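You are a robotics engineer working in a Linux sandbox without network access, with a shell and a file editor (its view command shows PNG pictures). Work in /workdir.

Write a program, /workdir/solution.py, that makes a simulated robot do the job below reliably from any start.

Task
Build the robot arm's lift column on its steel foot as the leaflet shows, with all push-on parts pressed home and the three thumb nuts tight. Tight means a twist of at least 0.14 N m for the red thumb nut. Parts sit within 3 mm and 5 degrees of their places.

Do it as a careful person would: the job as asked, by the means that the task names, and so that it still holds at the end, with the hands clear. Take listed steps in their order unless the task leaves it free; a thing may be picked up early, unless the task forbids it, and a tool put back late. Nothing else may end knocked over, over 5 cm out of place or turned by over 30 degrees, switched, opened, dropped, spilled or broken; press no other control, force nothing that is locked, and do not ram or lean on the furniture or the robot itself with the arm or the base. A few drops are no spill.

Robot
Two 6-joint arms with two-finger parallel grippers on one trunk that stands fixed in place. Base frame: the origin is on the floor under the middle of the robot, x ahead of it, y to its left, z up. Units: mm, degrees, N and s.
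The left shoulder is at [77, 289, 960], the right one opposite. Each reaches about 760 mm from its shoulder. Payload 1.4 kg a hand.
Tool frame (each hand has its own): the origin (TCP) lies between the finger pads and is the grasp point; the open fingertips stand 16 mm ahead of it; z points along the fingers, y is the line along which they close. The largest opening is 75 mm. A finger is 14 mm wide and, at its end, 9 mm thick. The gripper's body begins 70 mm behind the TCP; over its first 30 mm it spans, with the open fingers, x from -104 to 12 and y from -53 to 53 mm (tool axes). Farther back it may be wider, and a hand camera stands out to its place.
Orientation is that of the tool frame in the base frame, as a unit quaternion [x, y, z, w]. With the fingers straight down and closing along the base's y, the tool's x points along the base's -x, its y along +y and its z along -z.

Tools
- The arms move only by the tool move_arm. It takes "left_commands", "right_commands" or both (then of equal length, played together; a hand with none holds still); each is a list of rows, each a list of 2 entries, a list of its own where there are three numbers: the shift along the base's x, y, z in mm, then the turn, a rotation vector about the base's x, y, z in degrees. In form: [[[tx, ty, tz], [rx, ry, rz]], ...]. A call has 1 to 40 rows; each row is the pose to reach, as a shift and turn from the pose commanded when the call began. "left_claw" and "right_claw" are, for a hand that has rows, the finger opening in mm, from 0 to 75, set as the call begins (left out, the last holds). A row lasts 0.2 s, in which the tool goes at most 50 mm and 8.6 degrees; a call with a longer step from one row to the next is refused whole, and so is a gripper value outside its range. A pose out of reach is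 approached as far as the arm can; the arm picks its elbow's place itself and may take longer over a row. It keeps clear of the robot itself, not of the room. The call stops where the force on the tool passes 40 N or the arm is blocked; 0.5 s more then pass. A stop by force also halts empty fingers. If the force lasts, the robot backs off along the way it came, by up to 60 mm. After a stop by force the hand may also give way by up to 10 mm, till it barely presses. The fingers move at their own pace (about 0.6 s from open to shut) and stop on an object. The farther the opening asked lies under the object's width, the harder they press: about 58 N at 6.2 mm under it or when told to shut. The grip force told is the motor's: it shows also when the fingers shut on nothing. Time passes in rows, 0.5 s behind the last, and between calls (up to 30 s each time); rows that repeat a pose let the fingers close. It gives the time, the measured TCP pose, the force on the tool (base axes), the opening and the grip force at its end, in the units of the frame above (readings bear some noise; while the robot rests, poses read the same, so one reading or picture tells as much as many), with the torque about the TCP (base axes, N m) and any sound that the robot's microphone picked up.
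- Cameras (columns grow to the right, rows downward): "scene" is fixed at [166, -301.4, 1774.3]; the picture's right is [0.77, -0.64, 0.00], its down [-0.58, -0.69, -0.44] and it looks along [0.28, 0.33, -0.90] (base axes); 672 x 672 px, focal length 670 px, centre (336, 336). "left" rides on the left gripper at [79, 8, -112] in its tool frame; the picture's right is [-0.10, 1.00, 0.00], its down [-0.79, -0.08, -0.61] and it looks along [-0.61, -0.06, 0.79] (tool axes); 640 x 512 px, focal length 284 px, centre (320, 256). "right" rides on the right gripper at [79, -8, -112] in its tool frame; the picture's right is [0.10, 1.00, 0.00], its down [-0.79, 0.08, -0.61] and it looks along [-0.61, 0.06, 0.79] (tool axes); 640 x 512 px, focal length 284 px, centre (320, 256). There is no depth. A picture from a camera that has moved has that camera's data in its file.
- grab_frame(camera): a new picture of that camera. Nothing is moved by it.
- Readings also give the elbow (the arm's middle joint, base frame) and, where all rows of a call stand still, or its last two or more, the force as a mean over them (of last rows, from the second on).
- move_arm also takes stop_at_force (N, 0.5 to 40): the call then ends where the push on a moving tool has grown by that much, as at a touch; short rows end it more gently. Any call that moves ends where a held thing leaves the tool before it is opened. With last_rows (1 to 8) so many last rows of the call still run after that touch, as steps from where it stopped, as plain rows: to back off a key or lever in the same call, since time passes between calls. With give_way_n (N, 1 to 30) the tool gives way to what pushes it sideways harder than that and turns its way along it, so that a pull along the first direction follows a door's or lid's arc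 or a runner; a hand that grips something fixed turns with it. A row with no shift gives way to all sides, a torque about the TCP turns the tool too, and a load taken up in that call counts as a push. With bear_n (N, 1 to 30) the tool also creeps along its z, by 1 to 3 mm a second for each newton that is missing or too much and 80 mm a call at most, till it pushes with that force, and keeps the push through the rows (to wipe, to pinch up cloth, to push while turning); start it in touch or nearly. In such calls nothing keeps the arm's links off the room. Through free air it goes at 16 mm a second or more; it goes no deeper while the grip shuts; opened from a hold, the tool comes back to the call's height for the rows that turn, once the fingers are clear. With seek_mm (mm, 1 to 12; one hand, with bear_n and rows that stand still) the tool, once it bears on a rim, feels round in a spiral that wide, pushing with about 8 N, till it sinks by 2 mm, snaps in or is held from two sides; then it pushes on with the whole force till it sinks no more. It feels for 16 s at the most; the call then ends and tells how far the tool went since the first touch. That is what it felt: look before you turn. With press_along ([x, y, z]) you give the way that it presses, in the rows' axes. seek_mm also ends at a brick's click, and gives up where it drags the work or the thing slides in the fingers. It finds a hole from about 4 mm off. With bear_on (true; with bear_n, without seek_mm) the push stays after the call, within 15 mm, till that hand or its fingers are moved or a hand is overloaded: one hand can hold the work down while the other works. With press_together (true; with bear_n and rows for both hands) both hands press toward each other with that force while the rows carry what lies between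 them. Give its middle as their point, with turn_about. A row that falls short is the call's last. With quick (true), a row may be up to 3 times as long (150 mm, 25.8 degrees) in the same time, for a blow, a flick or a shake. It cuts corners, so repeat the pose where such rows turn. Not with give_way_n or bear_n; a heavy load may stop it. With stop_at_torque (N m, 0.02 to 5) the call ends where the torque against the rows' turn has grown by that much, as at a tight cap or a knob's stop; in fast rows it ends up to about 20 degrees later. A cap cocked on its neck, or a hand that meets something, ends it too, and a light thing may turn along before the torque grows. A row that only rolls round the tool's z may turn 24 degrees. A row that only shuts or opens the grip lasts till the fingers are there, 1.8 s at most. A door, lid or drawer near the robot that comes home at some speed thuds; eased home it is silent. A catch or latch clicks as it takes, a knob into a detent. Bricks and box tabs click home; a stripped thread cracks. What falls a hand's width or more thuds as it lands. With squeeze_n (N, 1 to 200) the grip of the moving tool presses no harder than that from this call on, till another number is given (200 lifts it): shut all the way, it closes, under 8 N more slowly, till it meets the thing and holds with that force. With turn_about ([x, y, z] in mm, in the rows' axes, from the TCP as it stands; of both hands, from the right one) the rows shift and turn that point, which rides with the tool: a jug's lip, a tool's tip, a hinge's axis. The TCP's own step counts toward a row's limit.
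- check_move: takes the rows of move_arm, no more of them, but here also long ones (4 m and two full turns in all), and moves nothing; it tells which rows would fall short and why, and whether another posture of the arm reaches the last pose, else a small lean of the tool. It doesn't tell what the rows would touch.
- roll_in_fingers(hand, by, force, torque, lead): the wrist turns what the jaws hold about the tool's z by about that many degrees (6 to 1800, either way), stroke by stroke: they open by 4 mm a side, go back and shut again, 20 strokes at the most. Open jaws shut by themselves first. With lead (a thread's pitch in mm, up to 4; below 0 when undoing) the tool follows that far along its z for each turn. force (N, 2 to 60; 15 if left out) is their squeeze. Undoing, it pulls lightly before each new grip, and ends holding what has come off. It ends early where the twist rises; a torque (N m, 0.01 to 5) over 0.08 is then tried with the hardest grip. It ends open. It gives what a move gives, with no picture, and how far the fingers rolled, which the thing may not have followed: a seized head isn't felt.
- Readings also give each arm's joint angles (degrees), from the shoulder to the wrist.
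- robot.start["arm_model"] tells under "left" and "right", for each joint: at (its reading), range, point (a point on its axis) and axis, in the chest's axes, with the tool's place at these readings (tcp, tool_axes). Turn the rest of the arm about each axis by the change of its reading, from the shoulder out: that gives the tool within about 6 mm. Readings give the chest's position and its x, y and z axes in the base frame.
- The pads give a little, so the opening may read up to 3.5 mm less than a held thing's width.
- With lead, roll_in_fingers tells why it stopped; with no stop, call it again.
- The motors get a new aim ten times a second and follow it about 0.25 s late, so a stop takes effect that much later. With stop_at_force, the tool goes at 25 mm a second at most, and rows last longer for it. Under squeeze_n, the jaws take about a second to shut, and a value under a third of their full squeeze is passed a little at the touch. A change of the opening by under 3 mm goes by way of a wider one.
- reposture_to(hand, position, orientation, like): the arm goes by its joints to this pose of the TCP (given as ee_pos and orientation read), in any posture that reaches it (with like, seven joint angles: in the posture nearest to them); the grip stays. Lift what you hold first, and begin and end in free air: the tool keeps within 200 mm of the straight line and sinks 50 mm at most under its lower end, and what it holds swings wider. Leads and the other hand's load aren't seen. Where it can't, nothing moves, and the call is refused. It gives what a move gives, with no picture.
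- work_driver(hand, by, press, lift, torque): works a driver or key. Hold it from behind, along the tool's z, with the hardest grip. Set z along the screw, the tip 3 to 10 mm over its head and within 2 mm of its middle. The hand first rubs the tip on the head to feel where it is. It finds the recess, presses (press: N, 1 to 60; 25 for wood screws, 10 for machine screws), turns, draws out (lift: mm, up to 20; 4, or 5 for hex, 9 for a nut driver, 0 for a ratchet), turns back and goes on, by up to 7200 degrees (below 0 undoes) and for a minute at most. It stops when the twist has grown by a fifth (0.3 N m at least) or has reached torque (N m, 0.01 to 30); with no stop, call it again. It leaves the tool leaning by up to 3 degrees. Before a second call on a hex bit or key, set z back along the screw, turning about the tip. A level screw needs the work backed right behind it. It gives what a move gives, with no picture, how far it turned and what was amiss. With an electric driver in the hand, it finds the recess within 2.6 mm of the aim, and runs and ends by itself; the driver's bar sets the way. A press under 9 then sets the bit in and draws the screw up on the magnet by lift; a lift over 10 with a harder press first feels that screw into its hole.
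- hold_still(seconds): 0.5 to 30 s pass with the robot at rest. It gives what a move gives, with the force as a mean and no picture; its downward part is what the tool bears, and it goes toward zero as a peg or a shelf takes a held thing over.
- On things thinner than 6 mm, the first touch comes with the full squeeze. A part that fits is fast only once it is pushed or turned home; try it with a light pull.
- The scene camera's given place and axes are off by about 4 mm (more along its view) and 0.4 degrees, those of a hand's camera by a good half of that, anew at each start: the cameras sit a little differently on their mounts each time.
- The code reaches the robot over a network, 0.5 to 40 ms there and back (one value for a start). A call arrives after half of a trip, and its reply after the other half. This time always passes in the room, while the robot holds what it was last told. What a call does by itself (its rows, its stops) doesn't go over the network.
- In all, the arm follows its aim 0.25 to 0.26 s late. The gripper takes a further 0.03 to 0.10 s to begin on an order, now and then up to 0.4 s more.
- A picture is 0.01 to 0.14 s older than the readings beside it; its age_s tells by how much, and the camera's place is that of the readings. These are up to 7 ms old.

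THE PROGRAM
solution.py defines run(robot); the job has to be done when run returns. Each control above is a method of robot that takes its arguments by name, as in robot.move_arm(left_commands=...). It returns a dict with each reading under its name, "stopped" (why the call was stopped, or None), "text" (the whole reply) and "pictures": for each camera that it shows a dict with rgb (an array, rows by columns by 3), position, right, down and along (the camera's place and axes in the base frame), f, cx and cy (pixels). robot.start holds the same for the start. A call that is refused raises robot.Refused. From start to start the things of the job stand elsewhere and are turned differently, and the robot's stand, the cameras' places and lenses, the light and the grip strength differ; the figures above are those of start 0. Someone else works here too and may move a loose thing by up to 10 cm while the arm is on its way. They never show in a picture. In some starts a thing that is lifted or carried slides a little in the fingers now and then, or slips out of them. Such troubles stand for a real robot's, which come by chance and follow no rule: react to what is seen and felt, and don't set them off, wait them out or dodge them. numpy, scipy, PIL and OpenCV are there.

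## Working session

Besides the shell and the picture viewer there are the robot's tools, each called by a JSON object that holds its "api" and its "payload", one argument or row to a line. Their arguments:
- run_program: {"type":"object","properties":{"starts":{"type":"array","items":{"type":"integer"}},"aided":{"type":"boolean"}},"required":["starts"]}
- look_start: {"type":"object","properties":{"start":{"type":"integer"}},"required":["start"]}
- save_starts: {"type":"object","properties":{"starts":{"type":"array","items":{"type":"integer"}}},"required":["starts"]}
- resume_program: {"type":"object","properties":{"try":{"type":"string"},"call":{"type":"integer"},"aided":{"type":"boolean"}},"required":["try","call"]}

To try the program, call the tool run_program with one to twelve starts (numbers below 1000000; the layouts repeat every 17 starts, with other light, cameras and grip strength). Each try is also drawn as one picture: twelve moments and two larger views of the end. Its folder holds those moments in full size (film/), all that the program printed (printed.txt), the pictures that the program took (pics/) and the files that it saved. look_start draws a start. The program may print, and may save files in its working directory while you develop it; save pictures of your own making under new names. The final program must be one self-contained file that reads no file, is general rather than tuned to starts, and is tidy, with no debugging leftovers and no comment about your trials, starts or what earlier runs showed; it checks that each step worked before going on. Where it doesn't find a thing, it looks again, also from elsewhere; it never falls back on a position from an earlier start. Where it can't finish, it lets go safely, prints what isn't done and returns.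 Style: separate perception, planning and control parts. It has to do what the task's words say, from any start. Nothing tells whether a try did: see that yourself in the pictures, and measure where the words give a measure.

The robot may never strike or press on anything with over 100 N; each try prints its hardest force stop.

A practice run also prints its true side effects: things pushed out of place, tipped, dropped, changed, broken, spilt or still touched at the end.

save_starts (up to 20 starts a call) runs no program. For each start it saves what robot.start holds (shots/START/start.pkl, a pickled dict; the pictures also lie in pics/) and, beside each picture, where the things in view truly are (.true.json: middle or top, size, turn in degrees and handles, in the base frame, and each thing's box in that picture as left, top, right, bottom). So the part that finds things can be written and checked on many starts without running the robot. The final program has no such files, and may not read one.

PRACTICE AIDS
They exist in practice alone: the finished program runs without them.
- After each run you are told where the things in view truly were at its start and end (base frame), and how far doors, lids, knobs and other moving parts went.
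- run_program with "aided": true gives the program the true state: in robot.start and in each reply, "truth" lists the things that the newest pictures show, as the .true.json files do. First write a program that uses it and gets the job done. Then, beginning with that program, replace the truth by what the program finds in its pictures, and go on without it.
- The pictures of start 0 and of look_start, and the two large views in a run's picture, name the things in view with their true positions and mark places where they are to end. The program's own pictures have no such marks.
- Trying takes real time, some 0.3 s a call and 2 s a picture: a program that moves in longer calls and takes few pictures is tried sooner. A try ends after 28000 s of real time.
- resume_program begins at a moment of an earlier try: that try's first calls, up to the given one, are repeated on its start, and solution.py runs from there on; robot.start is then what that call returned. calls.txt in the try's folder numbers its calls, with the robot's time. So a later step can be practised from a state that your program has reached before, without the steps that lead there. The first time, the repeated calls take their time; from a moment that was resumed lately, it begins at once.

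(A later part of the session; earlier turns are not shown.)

```bash
cd /workdir; cat src/40_view.py src/43_find.py
```

```text
# ======================================================================================
# Perception: pictures, and fitting shapes to their edges
# ======================================================================================

# Ranges of hue (degrees), saturation and brightness.
COLOURS = {"red": (-15, 17, 0.27, 1, 0.09, 1), "orange": (17, 36, 0.5, 1, 0.3, 1), "brass": (32, 56, 0.45, 1, 0.25, 1),
           "yellow": (38, 70, 0.32, 1, 0.55, 1), "blue": (198, 234, 0.38, 1, 0.15, 1), "purple": (245, 300, 0.28, 1, 0.2, 1),
           "black": (-30, 330, 0, 0.27, 0, 0.33), "grey": (-30, 330, 0, 0.19, 0.24, 1), "white": (-30, 330, 0, 0.2, 0.66, 1),
           "green": (100, 180, 0.17, 1, 0.08, 1)}


class View:
    """A picture with the pose of its camera. blockers are (shape, pose, growth) of what hides things."""

    def __init__(self, picture, camera, blockers=()):
        self.rgb, self.focal = picture["rgb"], picture["f"]
        self.centre = np.array([picture["cx"], picture["cy"]]) - 0.5
        self.camera, self.blockers = camera, list(blockers)
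        self.sightings = []

    def set_tool(self, tool):
        """Places a hand camera's view by the pose of its tool."""
        self.tool, self.camera = tool, tool @ self.arm.mount()
        self.blockers[:1] = [(hand_shape(self.opening), tool, 1.2)]

    @cached_property
    def smooth(self):
        return cv2.GaussianBlur(self.rgb.astype(np.float32), (0, 0), 0.6)

    @cached_property
    def edge_maps(self):
        """How clearly each pixel lies on an edge, for each of 8 directions of its normal."""
        gx, gy = cv2.Sobel(self.smooth, -1, 1, 0), cv2.Sobel(self.smooth, -1, 0, 1)
        scale = (self.smooth.mean(2) + 60) * 0.8
        slopes = [np.linalg.norm(gx * np.cos(a) + gy * np.sin(a), axis=2) / scale for a in np.arange(8) * np.pi / 8]
        return np.array([cv2.GaussianBlur(np.clip(slopes[k] - slopes[k - 4], 0, 1) * 255, (0, 0), 1.0)
                         for k in range(8)]).astype(np.uint8)

    @cached_property
    def colours(self):
        """For each colour, how far each pixel has it."""
        hsv = cv2.cvtColor(self.smooth / 255, cv2.COLOR_RGB2HSV)
        hsv[..., 0] = (hsv[..., 0] + 30) % 360 - 30
        hsv[hsv[..., 2] < 0.09, 1] = 0
        shares = {name: cv2.GaussianBlur(cv2.inRange(hsv, limits[::2], tuple(np.add(limits[1::2], 1e-3))), (3, 3), 0.7)
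                  for name, limits in COLOURS.items()}
        return shares | {f"not {name}": 255 - shares[name] for name in ("green", "red")}

    @cached_property
    def clear(self):
        """255 where the hand itself isn't in the picture."""
        mask = np.full(self.rgb.shape[:2], 255, np.uint8)
        for hull in finger_hulls(self.opening) + [PALM]:
            cv2.fillConvexPoly(mask, cv2.convexHull(self.project(hull, self.tool).astype(np.int32)), 0)
        return cv2.erode(mask, np.ones((9, 9)))

    def fade(self):
        """Frees the memory of the picture; the sightings stay."""
        for name in ("rgb", "smooth", "edge_maps", "colours", "clear"):
            self.__dict__.pop(name, None)

    def coarseness(self, T):
        """About how many mm a pixel covers of something that lies at T."""
        sight = self.camera[:3, 3] - T[:3, 3]
        distance = np.linalg.norm(sight)
        return distance / self.focal / np.sqrt(max(sight[2] / distance, 0.05))

    def project(self, points, T=np.eye(4)):
        seen = apply(inv(self.camera) @ T, points)
        return seen[..., :2] / seen[..., 2:].clip(1) * self.focal + self.centre

    def inside(self, pixels):
        return ((pixels > 3) & (pixels < np.array(self.rgb.shape[1::-1]) - 4)).all(-1)

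    def lookup(self, image, pixels, *channel):
        u, v = np.moveaxis(np.round(pixels).astype(int), -1, 0)
        return image[(*channel, v.clip(0, self.rgb.shape[0] - 1), u.clip(0, self.rgb.shape[1] - 1))]

    def shows(self, points, others=()):
        """Which of these base-frame points are in the picture and hidden by nothing."""
        eye = self.camera[:3, 3]
        seen = self.inside(self.project(points)) & ((points - eye) @ self.camera[:3, 2] > 20)
        rays = points - eye
        lengths = np.linalg.norm(rays, axis=1)
        for shape, T, grow in [*self.blockers, *others]:
            middle, radius = shape.ball
            middle = T[:3, :3] @ middle + T[:3, 3] - eye
            along = np.minimum(rays @ middle / lengths, lengths)
            near = seen & (middle @ middle - 2 * along * (rays @ middle) / lengths + along ** 2 < radius ** 2)
            if near.any():
                seen[near] = ~shape.hides((eye - T[:3, 3]) @ T[:3, :3], (points[near] - T[:3, 3]) @ T[:3, :3], grow)
        return seen

    def outline(self, bodies, T, others=()):
        """The visible edges of bodies, given as (shape, pose in T): their points in T's frame,
        their pixels and their normals in the picture."""
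        points, tangents = [], []
        for shape, local in bodies:
            p, t = shape.edges(apply(inv(T @ local), [self.camera[:3, 3]])[0])
            points.append(apply(local, p))
            tangents.append(t @ local[:3, :3].T)
        points, tangents = np.vstack(points), np.vstack(tangents)
        seen = self.shows(apply(T, points), [(shape, T @ local, -0.12) for shape, local in bodies] + list(others))
        pixels = self.project(points[seen], T)
        along = self.project(points[seen] + 0.1 * tangents[seen], T) - pixels
        along /= np.linalg.norm(along, axis=1)[:, None] + 1e-12
        return points[seen], pixels, along[:, ::-1] * [1, -1]

    def edges_near(self, pixels, normals, reach):
        """For each pixel, how far along its normal the likeliest edge lies, and how clear that is."""
        if not len(pixels):
            return np.zeros(0), np.zeros(0)
        steps = np.arange(-reach - 1, reach + 1.01, 0.5)
        places = pixels[:, None] + steps[:, None] * normals[:, None]
        along = normals[:, None, ::-1] * [1, -1]
        colours = sum(cv2.remap(self.smooth, (places + k * along).astype(np.float32), None, cv2.INTER_LINEAR,
                                borderMode=cv2.BORDER_REPLICATE) for k in (-1, 0, 1)) / 3
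        slope = 100 * np.linalg.norm(colours[:, 2:] - colours[:, :-2], axis=2) / (colours[:, 1:-1].mean(2) + 60)
        peak = (slope[:, 1:-1] >= slope[:, :-2]) & (slope[:, 1:-1] > slope[:, 2:])
        merit = peak * np.sqrt(slope[:, 1:-1]) * np.exp(-0.5 * (steps[2:-2] / (0.7 * reach)) ** 2)
        best, rows = merit.argmax(1), np.arange(len(pixels))
        before, at, after = (slope[rows, best + k] for k in range(3))
        offset = steps[best + 2] + 0.25 * (before - after) / np.minimum(before - 2 * at + after, -1e-6)
        clearness = (merit.max(1) > 0) * np.clip((at - 2.2) / 7, 0, 1)
        return np.where(clearness > 0, offset, 0), clearness

    def leverage(self, T, points, normals):
        """Pixels that each edge point moves along its normal for each nudge of T."""
        local = inv(self.camera) @ T
        seen = apply(local, points)
        pull = self.focal / seen[:, 2:] * np.c_[normals, -(normals * seen[:, :2]).sum(1) / seen[:, 2]]
        pull = pull @ local[:3, :3]
        return np.c_[pull, np.radians(np.cross(points, pull))]


# quality: the share of the expected edges that were found; information: inverse covariance of a nudge.
Fit = namedtuple("Fit", "pose quality edges information")
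EDGE_NOISE = 0.8


def alone(shape):
    return [(shape, np.eye(4))]


def fit(views, bodies, start, spread, prior=None, others=(), reaches=(4, 3, 3, 2, 2, 1.5), pivot=np.eye(4), near=1e4):
    """The pose near start at which the edges of bodies best match the views, given that it lies
    within about spread (a nudge at pivot) of prior. Edges within near of the pivot count most."""
    T, prior = start @ pivot, (start if prior is None else prior) @ pivot
    bodies = [(shape, inv(pivot) @ local) for shape, local in bodies]
    stiffness = np.diag(1 / np.asarray(spread, float) ** 2)
    for reach in reaches:
        rows = []
        for view in views:
            points, pixels, normals = view.outline(bodies, T, others)
            rows.append(np.c_[view.leverage(T, points, normals), *view.edges_near(pixels, normals, reach),
                              1 + (points ** 2).sum(1) / near ** 2])
        rows = np.vstack(rows)
        J, (offset, clearness, remoteness) = rows[:, :6], rows[:, 6:].T
        step, drift = np.zeros(6), gap(T, prior)
        for _ in range(4):
            weight = clearness / (1 + ((offset - J @ step) / (0.3 * reach)) ** 2) / EDGE_NOISE ** 2 / remoteness
            information = J.T @ (weight[:, None] * J)
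            step = np.linalg.solve(information + stiffness, J.T @ (weight * offset) + stiffness @ drift)
        T = nudge(T, step)
    found = (clearness * (abs(offset - J @ step) < 0.8)).sum()
    return Fit(T @ inv(pivot), found / max(len(rows), 20), len(rows), information)


def edge_scores(view, bodies, T, guesses, others=(), most=250):
    """How well the outline that bodies have at T matches the picture at each of the guessed poses."""
    points, _, normals = view.outline(bodies, T, others)
    if len(points) < 8:
        return np.zeros(len(guesses))
    thin = slice(None, None, len(points) // most + 1)
    channel = np.round(np.arctan2(normals[thin, 1], normals[thin, 0]) * 8 / np.pi).astype(int) % 8
    return view.lookup(view.edge_maps, view.project(points[thin], guesses), channel).mean(1) / 255


def camera_pose(picture):
    U, _, V = np.linalg.svd(np.stack([picture["right"], picture["down"], picture["along"]], 1))
    return pose(picture["position"], U @ V)


def swing_search(view, bodies, T, angle, others=()):
    """T swung about the camera, by up to angle, to where its outline matches best."""
    steps = np.arange(-angle, angle + 0.01, 0.4)
    guesses = view.camera @ pose(R=turn(grid(steps, steps, steps[len(steps) // 2 % 3::3]))) @ inv(view.camera) @ T
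    return guesses[edge_scores(view, bodies, T, guesses, others, 150).argmax()]


def fit_mount(picture, mount, opening):
    """The true pose of a hand's camera in the tool frame, from the outline of the open fingers."""
    view, hand = View(picture, np.eye(4)), hand_shape(opening)
    points = apply(inv(mount), hand.points)
    outline = Shape(hulls=[PALM - [0, 0, 1000]])
    outline.points, outline.tangents = points, hand.tangents @ mount[:3, :3]
    result = fit([view], alone(outline), np.eye(4), [1.5, 1.5, 3, 0.15, 0.15, 0.15], reaches=(9, 8, 6, 4, 4, 3, 2, 1.5))
    return mount @ inv(result.pose), result.quality
# ======================================================================================
# Perception: finding things, and calibrating the arms by them
# ======================================================================================

@dataclass(eq=False)
class Thing:
    """Something that lies on the table. For a round one, the yaw of its pose means nothing."""
    kind: Kind
    pose: np.ndarray
    quality: float = 1
    relays: int = 0
    seen: list = field(default_factory=list)


SURE, LIKELY = 0.76, 0.45


def colour_scores(view, kind, T, guesses, others=()):
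    """How far the picture has a kind's colours on it and not round it, at each of the guessed poses."""
    def shares(colour, spots):
        spots = spots[view.shows(apply(T, spots), [(kind.shape, T, -1.0), *others])]
        return view.lookup(view.colours[colour], view.project(spots, guesses)) / 255

    on = [share.mean(1) for share in map(shares, kind.spots, kind.spots.values()) if share.size] or [np.zeros(len(guesses))]
    around = shares(next(iter(kind.spots)), kind.halo)
    return (np.mean(on, 0) + np.min(on, 0)) / 2 * (1 - 0.6 * around.sum(1) / max(around.shape[1], 4))


def search(view, kind, T, shifts, yaws=(0,), others=()):
    """Of the poses made from T by these base-frame shifts and own yaws, the likeliest, with its score."""
    best = (-1, T)
    for yaw in yaws:
        turned = T @ hinge(2, yaw)
        guesses = pose(shifts) @ turned
        scores = (edge_scores(view, alone(kind.shape), turned, guesses, others, 120)
                  + 0.6 * colour_scores(view, kind, turned, guesses, others))
        best = max(best, (scores.max(), guesses[scores.argmax()]), key=lambda pair: pair[0])
    return best


def locate(view, kind, T, reach, turn_reach=0, others=()):
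    """Fits a thing that lies within reach of T, turned by up to turn_reach. The fit's quality
    counts edges and colours alike."""
    pixel = np.linalg.norm(view.camera[:3, 3] - T[:3, 3]) / view.focal
    turn_reach = min(turn_reach, 180 / kind.symmetry) if kind.symmetry else 0
    for step in (max(2.5 * pixel, kind.radius / 12), 1.2 * pixel)[int(reach < 12 * pixel and turn_reach < 20):]:
        turn_step = np.clip(2 * np.degrees(step / kind.radius), 2, 15)
        steps = np.arange(-int(reach / step), int(reach / step) + 1) * step
        yaws = np.arange(-int(turn_reach / turn_step), int(turn_reach / turn_step) + 1) * turn_step
        T = search(view, kind, T, grid(steps, steps, [0]), yaws, others)[1]
        reach, turn_reach = 1.5 * step, turn_step * bool(kind.symmetry)
    level = hinge(2, yaw_of(T), (*T[:2, 3], TABLE + kind.rest))
    spread = [4, 4, 0.5 + kind.lean / 8, kind.lean, kind.lean, 6 if kind.symmetry else 1e-3]
    result = fit([view], alone(kind.shape), T, spread, level, others, (3, 2, 2, 1.5))
    colour = colour_scores(view, kind, result.pose, result.pose[None], others)[0]
    return result._replace(quality=np.sqrt(result.quality * colour))


def showing(views, kind, T, others=()):
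    """The views that show most of a thing, the best first."""
    points = apply(T, kind.shape.points[::len(kind.shape.points) // 30 + 1])
    views = [view for view in views if view.shows(points, others).mean() > 0.75]
    return sorted(views, key=lambda view: view.coarseness(T))


SWEEP_CORNER, SWEEP_SIZE, SWEEP_CELL = np.array([140, -540]), (380, 540), 2.0
SWEEP_PLACES = (SWEEP_CORNER + grid(*map(np.arange, SWEEP_SIZE)) * SWEEP_CELL).reshape(*SWEEP_SIZE, 2)


def top_down(views, colour, height):
    """A map of how far the views agree on a colour at this height above the table."""
    plane = np.array([[0, SWEEP_CELL, SWEEP_CORNER[0]], [SWEEP_CELL, 0, SWEEP_CORNER[1]], [0, 0, TABLE + height], [0, 0, 1]])
    total, cover = np.zeros((2, *SWEEP_SIZE), np.float32)
    for view in views:
        lens = np.array([[view.focal, 0, view.centre[0]], [0, view.focal, view.centre[1]], [0, 0, 1]])
        mapping, eye = lens @ inv(view.camera)[:3] @ plane, view.camera[:3, 3]
        depth = mapping[2, 0] * np.arange(SWEEP_SIZE[1]) + mapping[2, 1] * np.arange(SWEEP_SIZE[0])[:, None] + mapping[2, 2]
        has, clear = (cv2.warpPerspective(image, mapping, SWEEP_SIZE[::-1], flags=cv2.INTER_LINEAR | cv2.WARP_INVERSE_MAP)
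                      for image in (view.colours[colour], view.clear))
        shadow = eye[0] + (PLATFORM_EDGE - eye[0]) * (eye[2] - TABLE) / max(eye[2] - PLATFORM_TOP, 1)
        weight = clear / 255 * (depth > 30) * (SWEEP_PLACES[..., 0] > shadow) * (300 / depth.clip(200)) ** 3
        total += weight * has / 255
        cover += weight
    return total / (cover + 0.05)


def find_mat(views):
    """The corners (least and greatest x and y) of the work mat."""
    green = cv2.morphologyEx(np.uint8(top_down(views, "green", 0) > 0.4), cv2.MORPH_OPEN, np.ones((5, 5)))
    _, labels, stats, _ = cv2.connectedComponentsWithStats(green)
    places = SWEEP_PLACES[labels == 1 + stats[1:, cv2.CC_STAT_AREA].argmax()]
    return np.percentile(places, (0.1, 99.9), axis=0)


def find_surroundings(views, mat):
    """The leaflet that leans at the back of the mat, and the space beyond the mat, as bodies."""
    width = int(LEAFLET_WIDTH / SWEEP_CELL)
    green = top_down(views, "green", 0)
    paper, front = cv2.blur(top_down(views, "grey", 0) - green, (width, 11)), cv2.blur(green, (width, 5))
    edge = SWEEP_PLACES[np.unravel_index((np.roll(paper, -5, 0) + np.roll(front, 3, 0)).argmax(), SWEEP_SIZE)]
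    (_, right), (far, left) = mat
    beyond = [box(max(far, edge[0] + 110) + 15, 1200, -900, 900, 0, 900)]
    for distance, height in ((55, 50), (125, 240)):
        beyond += [box(150, 1200, -900, right - distance, 0, height), box(150, 1200, left + distance, 900, 0, height)]
    return [(LEAFLET, pose([*edge, TABLE])), (Shape(prisms=beyond), pose((0, 0, TABLE)))]


def colour_peaks(views, kind, count, allowed=1):
    """The places on the table where the views best agree on a patch of a kind's colours."""
    heat = 0
    for colour, spots in kind.spots.items():
        if colour != "not red":
            share = top_down(views, colour, kind.rest + spots[:, 2].max()) * np.float32(allowed)
            size = max(0.8 * np.linalg.norm(spots[:, :2], axis=1).mean(), 7) / SWEEP_CELL
            share = cv2.GaussianBlur(share, (0, 0), size)
            xx, yy, xy = (cv2.Sobel(share, -1, *order, scale=size ** 2 / 4) for order in ((2, 0), (0, 2), (1, 1)))
            heat += (-(xx + yy) / 2 - np.hypot((xx - yy) / 2, xy)) * (np.float32(allowed) > 0)
    cells = np.argwhere((heat == cv2.dilate(heat, np.ones((13, 13)))) & (heat > 0.01))
    return [pose([*SWEEP_PLACES[tuple(cell)], TABLE + kind.rest]) for cell in cells[np.argsort(-heat[tuple(cells.T)])[:count]]]


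def plug_scores(views, T, others):
    """For each quarter turn of the motor at T, how likely the views make it that its plug is there."""
    scores = []
    for turned in T @ hinge(2, np.arange(4) * 90):
        points, shares = apply(turned, MOTOR_PLUG), [(0.4, 2)]
        for view in views:
            seen = view.project(points[view.shows(points, [(MOTOR.shape, turned, -0.3), *others])])
            shares += [(share / 255, view.coarseness(T) ** -2) for share in view.lookup(view.colours["grey"], seen)]
        scores.append(np.average(np.array(shares)[:, 0], weights=np.array(shares)[:, 1]))
    return np.array(scores)


def recognise(views, kind, T, others):
    """A thing of this kind near T, as the views that show it best have it; or None."""
    thing, qualities, views = Thing(kind, T), [], showing(views, kind, T, others)
    for view in views[:4]:
        result = locate(view, kind, thing.pose, *((10, 8) if thing.seen else (8 + kind.radius / 3, 180)), others)
        if kind in (CARRIAGE, PLATE) and not thing.seen and LIKELY - 0.1 < result.quality < 0.8:
            turned = [locate(view, kind, result.pose @ hinge(2, yaw), 12, 8, others) for yaw in (90, 180, 270)]
            result = max(result, *turned, key=lambda other: other.quality)
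        qualities.append(result.quality)
        if result.quality > LIKELY:
            thing.pose = thing.pose if thing.seen else result.pose
            thing.seen.append((view, result.pose))
        if len(qualities) > 1 and (max(qualities) < LIKELY - 0.1 or sorted(qualities)[-2] > SURE):
            break
    if not thing.seen:
        return None
    thing.quality = np.mean(sorted(qualities + [LIKELY])[-2:])
    if kind is MOTOR:
        scores = plug_scores(views, thing.pose, others)
        quarter = hinge(2, 90 * scores.argmax())
        thing.pose, thing.seen = thing.pose @ quarter, [(view, T @ quarter) for view, T in thing.seen]
        thing.quality = min(thing.quality, LIKELY + 0.05 + np.ptp(np.sort(scores)[-2:]) * 0.7)
    return thing


def beside(mat, places):
    return np.linalg.norm(places - places.clip(*mat), axis=-1)


def open_ground(known, mat):
    """A map of how likely each place of the table is to hold a thing that isn't known yet."""
    return (Terrain(known).levels[3][cell_of(SWEEP_PLACES)] < TABLE + 3) * np.clip(1.3 - beside(mat, SWEEP_PLACES) / 60, 0.2, 1)


def detect(views, wanted, known, mat):
    """Finds things on the table, given how many of each kind are wanted and the bodies that are known."""
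    others, finds = [(shape, T, 1.0) for shape, T in known + [(PLATFORM, np.eye(4))]], []
    ground, allowed = Terrain(known), open_ground(known, mat)
    for kind in sorted(wanted, key=lambda kind: "not green" in kind.spots):
        for thing in (thing for thing in finds if "not green" in kind.spots and thing.quality > SURE):
            allowed[np.linalg.norm(SWEEP_PLACES - thing.pose[:2, 3], axis=2) < 0.8 * thing.kind.radius + 6] = 0
        for T in colour_peaks(views, kind, wanted[kind] + (4 if len(wanted) > 3 else 9), allowed):
            if sum(thing.quality > SURE and thing.kind is kind for thing in finds) < wanted[kind] + (kind is NUT):
                thing = recognise(views, kind, T, others)
                if thing and ground.room(apply(raised(thing.pose, 9), kind.shape.surface * [0.8, 0.8, 0])[None], 0)[0] >= 0:
                    finds.append(thing)
    for bearing in [thing for thing in finds if thing.kind is BEARING and thing.quality > 0.55]:
        finds = [thing for thing in finds if thing.kind is not NUT or np.linalg.norm(gap(thing.pose, bearing.pose)[:2]) > 10]
    finds.sort(key=lambda thing: -thing.quality)
    places = np.array([thing.pose[:2, 3] for thing in finds]).reshape(-1, 2)
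    slots = [kind for kind, count in wanted.items() for _ in range(count)]
    merit, choice = np.zeros((len(slots), len(finds))), {}
    for thing, place in zip(finds, places):
        first = np.argmax(np.linalg.norm(places - place, axis=1) < max(17, 0.8 * thing.kind.radius))
        for slot in (slot for slot, kind in enumerate(slots) if kind is thing.kind and (slot, first) not in choice):
            merit[slot, first], choice[slot, first] = thing.quality - LIKELY - 0.25 * (beside(mat, place) > 30), thing
    detect.finds = finds  #dev
    return [choice[pair] for pair in zip(*linear_sum_assignment(merit.clip(0), maximize=True)) if merit[pair] > 0]


def match_foot(view, T, angle, bodies=alone(FOOT)):
    """Fits the foot, with what is built on it, in a view whose pose may be off by so many degrees."""
    start = swing_search(view, bodies, T, angle)
    return fit([view], bodies, start, [30, 30, 30, 10, 10, 10], reaches=(8, 6, 4, 4, 3, 2, 2, 1.5))


def spot_foot(view):
    """The best fit of the foot anywhere in a view."""
    fits = []
    for T in colour_peaks([view], STAND, 3):
        steps = np.arange(-48, 49, 6)
        score, T = search(view, STAND, T, grid(steps, steps, [0]), np.arange(0, 180, 6))
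        if score > 0.4:
            fits += [match_foot(view, T @ hinge(2, yaw), 2) for yaw in (0, 90, 180, 270)]
    return max(fits, key=lambda result: result.quality * (result.edges > 200), default=None)


def sight(view, thing, seen):
    """Notes where a view shows a thing, for the calibration."""
    marks = np.array([(0, 0, min(0.7 * thing.kind.height, 25))])
    if thing.kind is STAND:
        marks = np.vstack([grid((-80, 0, 80), (-65, 75), [7]), on_rods(75), on_rods(180)])
    pixels = view.project(marks, seen)
    view.sightings.append((thing, marks[view.inside(pixels)], pixels[view.inside(pixels)]))


def calibrate(arms, views):
    """Fits the errors of both arms, and the places of the things, to all sightings."""
    things = list({thing: 0 for view in views for thing, *_ in view.sightings})
    n, shifts = len(ARM_ERROR_SPREAD), pose(np.eye(3)[:2] * 0.1)
    stiffness = 1 / np.r_[ARM_ERROR_SPREAD, ARM_ERROR_SPREAD, np.tile([30, 30, 10], len(things))] ** 2
    for tolerance in (30, 5, 2, 1.5):
        normal = np.diag(stiffness)
        pull = -stiffness * np.r_[arms[0].errors, arms[1].errors, np.zeros(3 * len(things))]
        for view in (view for view in views if view.sightings):
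            errors = view.arm.errors + 0.1 * np.eye(n + 1, n)
            cameras = view.arm.true_pose(view.joints, view.play, errors) @ view.arm.mount(errors)
            rows, misses, noise = [], [], []
            for thing, marks, pixels in view.sightings:
                moved = np.array([*(shifts @ thing.pose), thing.pose @ hinge(2, 0.1)])
                seen = apply(np.vstack([inv(cameras[-1]) @ moved, inv(cameras) @ thing.pose]), marks)
                seen = (seen[..., :2] / seen[..., 2:] * view.focal + view.centre).reshape(len(seen), -1)
                slopes, row = (seen[:-1] - seen[-1]).T / 0.1, np.zeros((pixels.size, len(stiffness)))
                row[:, 2 * n + 3 * things.index(thing):][:, :3] = slopes[:, :3]
                row[:, n * arms.index(view.arm):][:, :n] = slopes[:, 3:]
                rows.append(row)
                misses.append(pixels.ravel() - seen[-1])
                noise += [0.3 * (1 + (misses[-1] ** 2).mean() / tolerance ** 2) ** 2] * pixels.size
            rows = np.vstack(rows)
            wobble = rows[:, n * arms.index(view.arm):][:, :6] * 0.08
            weighted = np.linalg.solve(np.diag(noise) + wobble @ wobble.T, rows).T
            normal += weighted @ rows
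            pull += weighted @ np.concatenate(misses)
        step = np.linalg.solve(normal, pull)
        for arm, change in zip(arms, step[:2 * n].reshape(2, n)):
            arm.errors = arm.errors + change
        for thing, (x, y, yaw) in zip(things, step[2 * n:].reshape(-1, 3)):
            thing.pose = pose((x, y, 0)) @ thing.pose @ hinge(2, yaw)
    for view in views:
        view.arm.place_view(view)
```

```bash
cd /workdir; cat src/48_bench.py src/49_sight.py src/50_terrain.py src/55_grasps.py src/58_vantage.py
```

```text
class Bench:
    """What is known of the work place: the foot, what is built on it, and what lies around."""

    def __init__(self):
        self.stand = None
        self.built = []
        self.loose = []
        self.fixtures = []
        self.unseen = [(UNSEEN, pose((0, 0, TABLE)))]
        self.mat = None

    @property
    def foot(self):
        return self.stand.pose

    def bodies(self, without=None):
        return ([(shape, self.foot @ local) for shape, local in self.built] + self.fixtures
                + [(thing.kind.shape, thing.pose) for thing in self.loose if thing is not without])

    def blockers(self, without=None):
        return [(shape, T, 0.5) for shape, T in self.bodies(without)]

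    def terrain(self, without=None, points=np.zeros((0, 3))):
        return Terrain(self.bodies(without) + self.unseen, points)

    def free_spots(self, thing):
        """Places on the mat where a thing would be clear of all else."""
        radius = thing.kind.radius
        spots = grid(*(np.arange(low + radius + 8, high - radius - 8, 24) for low, high in self.mat.T), [TABLE])
        spots = np.vstack([spots, [*thing.pose[:2, 3], TABLE]])
        disc = np.vstack([ring_points(r, 0.5, int(r) + 1) for r in np.arange(radius, 0, -8)])
        return spots[self.terrain(thing).room(spots[:, None] + disc, 0) >= 13]
def anchor(view, bench, place, others=()):
    """Corrects a view's pose by the column's edges, above all by those near a place of the foot's frame."""
    start = swing_search(view, bench.built, bench.foot, 2, others)
    result = fit([view], bench.built, start, [3, 3, 3, 0.6, 0.6, 0.6], bench.foot, others, pivot=pose(place), near=70)
    if result.quality > 0.3:
        view.set_tool(bench.foot @ inv(result.pose) @ view.tool)
    return result


def grip_frame(hold):
    """A frame in a held part: on the line between the pads, upright, with y along that line."""
    return hinge(2, yaw_of(hold) + 180, apply(hold, [(0, 0, 10)])[0])


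def fit_held(views, bench, kind, hold, part, spread=(1.5, 0.4, 1.5, 0.4, 2, 1)):
    """The pose of a held part that is expected at part."""
    spread = np.multiply(spread, [1, 1, 1, 1, 1, 1 if kind.symmetry else 1e-3])
    result = fit(views, alone(kind.shape), part, spread, others=bench.blockers(), pivot=grip_frame(hold))
    return result


def height_on_column(view, bench, kind, goal):
    """How far above its goal a part is seen, and how surely."""
    others, best = bench.blockers(), (0, 0)
    for start in np.arange(0, kind.entry + 10, 12):
        heights = start + np.arange(-6, 6, 0.75)
        T, guesses = raised(goal, start), raised(goal, heights)
        scores = edge_scores(view, alone(kind.shape), T, guesses, others) + 0.6 * colour_scores(view, kind, T, guesses, others)
        best = max(best, (scores.max(), heights[scores.argmax()]))
    spread = [1, 1, 3, 1, 1, 1 if kind.symmetry else 1e-3]
    result = fit([view], alone(kind.shape), raised(goal, best[1]), spread, others=others, reaches=(3, 2, 2, 1.5))
    colour = colour_scores(view, kind, result.pose, result.pose[None], others)[0]
    return result.pose[2, 3] - goal[2, 3], np.sqrt(result.quality * colour)
# ======================================================================================
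# Planning: free space and paths
# ======================================================================================

CELL = 2.0
MAP_CORNER, MAP_SIZE = np.array([-100, -800]), (520, 800)
MARGINS = np.array([0, 2, 4, 6, 9, 13, 18, 24])
ROOMY = 18


def cell_of(points):
    x, y = (((points[..., k] - MAP_CORNER[k]) / CELL + 0.5).astype(np.int32).clip(0, MAP_SIZE[k] - 1) for k in (0, 1))
    return x * MAP_SIZE[1] + y


class Terrain:
    """Height maps of bodies, given as (shape, pose), and of further points, grown by each of the margins."""

    def __init__(self, bodies, points=np.zeros((0, 3))):
        height = np.full(MAP_SIZE, TABLE, np.float32)
        for shape, T in [(PLATFORM, np.eye(4)), *bodies]:
            for solid in shape.pieces:
                corners = apply(T, solid)
                outline = cv2.convexHull(np.round((corners[:, :2] - MAP_CORNER) / CELL * 8).astype(np.int32)[:, ::-1].copy())
                covered = cv2.fillConvexPoly(np.zeros(MAP_SIZE, np.uint8), outline, 1, shift=3) > 0
                height[covered] = np.maximum(height[covered], corners[:, 2].max())
        if len(points):
            tops = np.zeros(MAP_SIZE, np.float32)
            np.maximum.at(tops.ravel(), cell_of(points), points[:, 2].astype(np.float32))
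            height = np.maximum(height, cv2.dilate(tops, np.ones((15, 15), np.uint8)))
        self.levels = []
        for margin in MARGINS:
            r = int(np.ceil(margin / CELL))
            near = np.hypot(*np.mgrid[-r:r + 1, -r:r + 1]) <= margin / CELL + 0.3
            self.levels.append(cv2.dilate(height, near.astype(np.uint8)).ravel())

    def room(self, points, overhead):
        """For each set of points (n, p, 3), the greatest margin that they keep (-1: they collide).
        overhead is the share of the margin that each point must also keep upward."""
        cells, z = cell_of(points), points[..., 2]
        overhead = np.broadcast_to(overhead, z.shape)
        room = np.full(len(points), MARGINS[-1])
        owner = np.broadcast_to(np.arange(len(points))[:, None], z.shape)
        for level, margin, less in zip(self.levels[::-1], MARGINS[::-1], [*MARGINS[-2::-1], -1]):
            hit = z - overhead * margin < level[cells]
            cells, z, overhead, owner = cells[hit], z[hit], overhead[hit], owner[hit]
            room[owner] = less
        return room


def arm_room(terrain, side, q, opening, load=None, at_work=False):
    """The margin that an arm keeps at each of the postures q, with load (points, tool frame) in
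    its hand. At work, the finger tips may come right down to what lies under them."""
    q = np.reshape(q, (-1, 6))
    hand = hand_points(side, round(opening))[::1 if at_work else 3]
    load = np.zeros((0, 3)) if load is None else load
    overhead = np.ones(len(hand) + len(load) + len(WRIST_POINTS) + len(FOREARM_POINTS))
    if at_work:
        overhead[:len(hand) + len(load)] = np.r_[np.clip(-hand[:, 2] / 60, 0, 0.7), np.zeros(len(load))]
    return np.concatenate([terrain.room(arm_points(side, batch, np.vstack([hand, load])), overhead)
                           for batch in np.array_split(q, len(q) // 40 + 1)])


JOINT_TRAVEL = np.array([9.0, 9, 7, 4.5, 3.5, 2.5])


def joint_line(a, b, step=14.0):
    n = int(np.linalg.norm((b - a) * JOINT_TRAVEL) / step) + 1
    return a + np.arange(1, n + 1)[:, None] / n * (b - a)


def find_path(terrain, side, start, goal, opening, load=None):
    """Postures that lead from start to goal through free air, or None."""
    ends = np.array([start, goal])
    end_room = arm_room(terrain, side, ends, opening, load)

    def free(q):
        away = np.linalg.norm((q[:, None] - ends) * JOINT_TRAVEL, axis=2)
        needed = np.minimum((end_room * 0.6 + 0.12 * (away - 30).clip(0)).min(1), ROOMY)
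        return arm_room(terrain, side, q, opening, load) >= needed

    def joined(a, b):
        way = joint_line(a, b)
        return free(way[len(way) // 2::6]).all() and free(way).all()

    if joined(start, goal):
        return joint_line(start, goal)
    chance = np.random.default_rng(0)
    trees = [[[start]], [[goal]]]
    for attempt in range(60):
        around = ends[0] + chance.uniform(0, 1, (12, 1)) ** 2 * (ends[1] - ends[0]) if attempt % 2 else \
            ends[1] + chance.uniform(0, 1, (12, 1)) ** 2 * (ends[0] - ends[1])
        places = forward(side, around + chance.normal(0, 4 + attempt / 2, (12, 6)))
        vias, slack = inverse(side, raised(places, chance.uniform(0, 200, 12)))
        vias = vias[slack > 0]
        for via in vias[free(vias)] if len(vias) else ():
            routes = []
            for tree in trees:
                nearest = sorted(tree, key=lambda route: np.linalg.norm((route[-1] - via) * JOINT_TRAVEL))[:2]
                route = next((route + [via] for route in [tree[0], *nearest][:len(tree)] if joined(route[-1], via)), None)
                if route:
                    tree.append(route)
                    routes.append(route)
            if len(routes) == 2:
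                route = routes[0] + routes[1][-2::-1]
                return np.vstack([joint_line(a, b) for a, b in zip(route, route[1:])])
    return None


def way_out(terrain, arm, T, opening, widest, load=None):
    """Postures on a straight line from the tool pose T out to where there is room to travel
    with the widest opening."""
    start = arm.solve(T[None])[0]
    if arm_room(terrain, arm.side, start, widest, load)[0] >= ROOMY:
        return start
    side = np.cross([0, 0, 1], T[:3, 1])
    best = (-np.inf, start)
    for back, across, up in ((0, 0, 1), (0.4, 0, 1), (1, 0, 1), (1, 0, 0.3), (-0.5, 0, 1), (-1, 0, 0.4),
                             (0.4, 0.5, 1), (0.4, -0.5, 1), (1, 0.5, 0.5), (1, -0.5, 0.5)):
        direction = back * side + across * T[:3, 1] + [0, 0, up]
        lengths = np.arange(0, 200, 7.0)
        q, slack = arm.solve(pose(lengths[:, None] * direction / np.linalg.norm(direction)) @ T)
        q = q[:max(1, np.argmax(np.r_[slack, -1] < 0.5))]
        open_air = arm_room(terrain, arm.side, q, widest, load)
        q = q[:np.argmax(open_air.clip(None, ROOMY)) + 1]
        room = arm_room(terrain, arm.side, q, opening, load, at_work=True)
        squeezed = (room[0] - room).clip(0)[room < 9].sum() + 30 * (room[1:] < 0).sum()
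        merit = min(open_air.max(), ROOMY) - 1.5 * squeezed - 0.15 * len(q) - 0.5 * (room < 6).sum()
        if merit > best[0]:
            best = (merit, q)
        if up == 1 and merit > ROOMY - 2.5:
            break
    return best[1]
# ======================================================================================
# Planning: grasps
# ======================================================================================

TILTS = (-26, -21, -15, -10, -5, 0, 8, 16, 24, 32, 39, 45, 51, 56)
LIFT = 32.0
HOVER = 12.0
PICK_SPARE, RELEASE_SPARE = 18.0, 9.0
BEST_MERIT, RELAY_COST = 17.0, 5.0


# hold: the tool's pose in the part's frame; pick_turn: the turn of that frame that makes it so on
# the table; goal: the part's pose where it is let go; drop: how far that is above its seat.
Plan = namedtuple("Plan", "merit arm grip tilt hold pick_turn goal drop")


def hold_pose(grip, heading, tilt):
    """The tool's pose in a part's frame, for a grip."""
    T = tool_at((0, 0, 0), heading, tilt)
    pad, *tips = apply(T, [(0, 0, 10), (-6.4, 0, 16), (5.6, 0, 16)])
    return pose(np.subtract(grip.point, [*pad[:2], min(tip[2] for tip in tips)])) @ T


def pick_opening(grip):
    return min(grip.width + PICK_SPARE, OPEN)


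def awkwardness(grip, tilt):
    return grip.drawback + 0.04 * abs(tilt - 5) + 0.1 * max(-tilt, 0)


def turns_of(kind):
    """The turns about its axis that leave a part looking the same."""
    return np.arange(0, 360, 360 / (kind.symmetry or 30))


def rate(terrain, arm, tools, rises, opening):
    """How good each tool pose is for working there and at these heights above it (below 0: not at all)."""
    q, slack = arm.solve(raised(tools[:, None], np.asarray(rises, float)))
    slack, merit = slack.min(1), np.full(len(tools), -99.0)
    for k in np.flatnonzero(slack > 2):
        room = arm_room(terrain, arm.side, q[k, 0], opening, at_work=True)[0]
        if room >= 2:
            room = min(room, arm_room(terrain, arm.side, q[k, 1:], opening, at_work=True).min())
        if room >= 2:
            merit[k] = 20 - 30 / min(room, 13) - 16 / min(slack[k], 16) - 0.012 * np.abs(q[k, 0, 4:]).sum()
    return merit


def holds_of(kind):
    for grip in kind.grips:
        for heading, tilt in product(grip.headings or (0,), TILTS):
            yield grip, tilt, hold_pose(grip, heading, tilt)


def best_pick(terrain, arm, thing, grip, hold):
    """The best way to take a thing with a given hold: its merit and the turn of the thing's frame."""
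    turns = turns_of(thing.kind)
    merit = rate(terrain, arm, thing.pose @ hinge(2, turns) @ hold, (0, 15, LIFT + 8), pick_opening(grip))
    return merit.max(), turns[merit.argmax()]


def best_place(terrain, arm, kind, seat, grip, hold):
    """The best way to bring a part to its seat with a given hold: its merit, the part's pose
    there, and how far above that it has to be let go."""
    seats = seat @ hinge(2, turns_of(kind))
    top = kind.entry + HOVER + 3
    best = (-99, seat, 0)
    for drop in kind.drops:
        rises = np.linspace(drop, top, int((top - drop) / 25) + 2)
        merit = rate(terrain, arm, seats @ hold, rises, grip.width + RELEASE_SPARE) - 0.06 * drop
        if merit.max() > best[0]:
            best = (merit.max(), seats[merit.argmax()], drop)
        if merit.max() > 12:
            break
    return best


def plan_transfer(bench, arms, things, seat):
    """The best plan that brings one of these like things to the seat, or to a place on the table
    from where a second plan can. Returns the plan, the thing and whether it leads to the seat."""
    kind, terrain = things[0].kind, bench.terrain()
    places = []
    for arm, (grip, tilt, hold) in product(arms, holds_of(kind)):
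        merit, goal, drop = best_place(terrain, arm, kind, seat, grip, hold)
        if merit > 0:
            places.append(Plan(merit - awkwardness(grip, tilt), arm, grip, tilt, hold, 0, goal, drop))
    places.sort(key=lambda plan: -plan.merit)
    best = (Plan(0, *[None] * 7), None, True)
    for thing in things:
        terrain = bench.terrain(without=thing)
        for plan in places:
            if plan.merit + BEST_MERIT <= best[0].merit:
                break
            merit, pick_turn = best_pick(terrain, plan.arm, thing, plan.grip, plan.hold)
            if merit > 0 and plan.merit + merit > best[0].merit:
                best = (plan._replace(merit=plan.merit + merit, pick_turn=pick_turn), thing, True)
    for thing in things:
        if places and best[0].merit < places[0].merit + BEST_MERIT - RELAY_COST * (1 + 3 * thing.relays):
            relay = plan_relay(bench, arms, thing, places)
            if relay and relay.merit > best[0].merit:
                best = (relay, thing, False)
    return best


def plan_relay(bench, arms, thing, places):
    """A plan that sets a thing down where one of the plans in places can take it, or None."""
    kind, terrain = thing.kind, bench.terrain(without=thing)
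    spots = bench.free_spots(thing)
    lying = (pose(spots)[:, None] @ hinge(2, np.arange(0, 360, 20))).reshape(-1, 4, 4)
    way = np.linalg.norm(lying[:, :2, 3] - thing.pose[:2, 3], axis=1)
    picks = []
    for arm, (grip, tilt, hold) in product(arms, holds_of(kind)):
        merit, pick_turn = best_pick(terrain, arm, thing, grip, hold)
        if merit > 0:
            picks.append(Plan(merit - awkwardness(grip, tilt), arm, grip, tilt, hold, pick_turn, None, 0))
    picks.sort(key=lambda plan: -plan.merit)
    turns, best = hinge(2, turns_of(kind)), None
    for second in places[:8]:
        slack = second.arm.solve(raised((lying @ second.hold)[:, None], np.array([0, LIFT + 8])))[1].min(1)
        near = [k for k in np.argsort(way - 25 * slack.clip(None, 14))[:150] if slack[k] > 6]
        ratings = rate(terrain, second.arm, lying[near] @ second.hold, (0, 15, LIFT + 8), pick_opening(second.grip))
        for k in np.argsort(-ratings.round(), kind="stable")[:10]:
            for first in picks[:25] if ratings[k] > 8 else ():
                bound = second.merit + min(ratings[k], first.merit) - RELAY_COST
                if best and bound <= best.merit + 0.5:
                    break
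                goals = lying[near[k]] @ turns
                merit = rate(terrain, first.arm, goals @ first.hold, (0, 15, LIFT + 8), pick_opening(first.grip))
                total = min(bound, second.merit + merit.max() - RELAY_COST)
                if merit.max() > 0 and (not best or total > best.merit):
                    best = first._replace(merit=total, goal=goals[merit.argmax()])
    return best
# ======================================================================================
# Planning: where to look from
# ======================================================================================

def viewpoint(arm, target, azimuth, elevation, distance, above=12, aside=0):
    """Tool poses whose camera looks at target along azimuth and elevation (downward), and has it
    about so many degrees above and aside of the picture's middle."""
    T = tool_at((0, 0, 0), azimuth + aside, 52 - elevation + above)
    sight = (hinge(2, azimuth) @ hinge(1, elevation))[..., :3, 0]
    return pose(target - np.asarray(distance)[..., None] * sight - T[..., :3, :3] @ arm.mount()[:3, 3], T[..., :3, :3])


def bearing_from(arm, place):
    way = np.subtract(place[:2], shoulder(arm.side)[:2])
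    return np.degrees(np.arctan2(way[1], way[0]))


def overlook(terrain, arm, target, nearest=170, swing=0):
    """The tool pose that gives a near and steep view of target, looking about so many degrees
    aside of the way from the shoulder; or None."""
    options = grid(np.arange(-60, 61, 20), (85, 75, 63, 52, 42, 32), nearest * 1.13 ** np.arange(9), (5, 15, 25))
    turned, elevation, distance, above = options.T
    tools = viewpoint(arm, target, bearing_from(arm, target) + swing + turned, elevation, distance, above)
    cost = distance / np.sin(np.radians(elevation)) * (1 + abs(turned) / 400 + abs(above - 25) / 100)
    q, slack = arm.solve(tools)
    order = [k for k in np.argsort(cost) if slack[k] > 5]
    for batch in np.array_split(order, len(order) // 20 + 1) if order else ():
        roomy = arm_room(terrain, arm.side, q[batch], OPEN) > ROOMY
        if roomy.any():
            return tools[batch[roomy.argmax()]]
    return None


def vantage(terrain, arm, kind, part, blockers, weights):
    """The tool pose from which an arm's camera best tells where a part is, or None. weights is
    what is known of the part's place without it (3 x 3, base frame)."""
    target = apply(part, [(0, 0, min(kind.height / 2, 12))])[0]
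    options = grid(np.arange(-160, 161, 20), (18, 32, 48), (190, 240, 300), (0, 20), (-24, 0, 24))
    tools = viewpoint(arm, target, *options.T)
    q, slack = arm.solve(tools)
    options, tools, q = options[slack > 5], tools[slack > 5], q[slack > 5]
    roomy = arm_room(terrain, arm.side, q, OPEN) >= ROOMY if len(q) else []
    best, tried = (np.inf, None), set()
    for option, T in sorted(zip(options[roomy].tolist(), tools[roomy]), key=lambda pair: (pair[0][2], abs(pair[0][4]))):
        if tuple(option[:2]) in tried:
            continue
        tried.add(tuple(option[:2]))
        view = View(arm.robot.start["pictures"][arm.name], T @ arm.mount(), [(hand_shape(OPEN), T, 3)])
        points, _, normals = view.outline(alone(kind.shape), part, blockers)
        pull = view.leverage(part, points, normals)[:, :3] @ part[:3, :3].T
        doubt = np.trace(np.linalg.inv(pull.T @ pull * 20 / (len(pull) + 40) + weights))
        if doubt < best[0] and len(pull) > 12:
            best = (doubt, T)
    return best[1]
```

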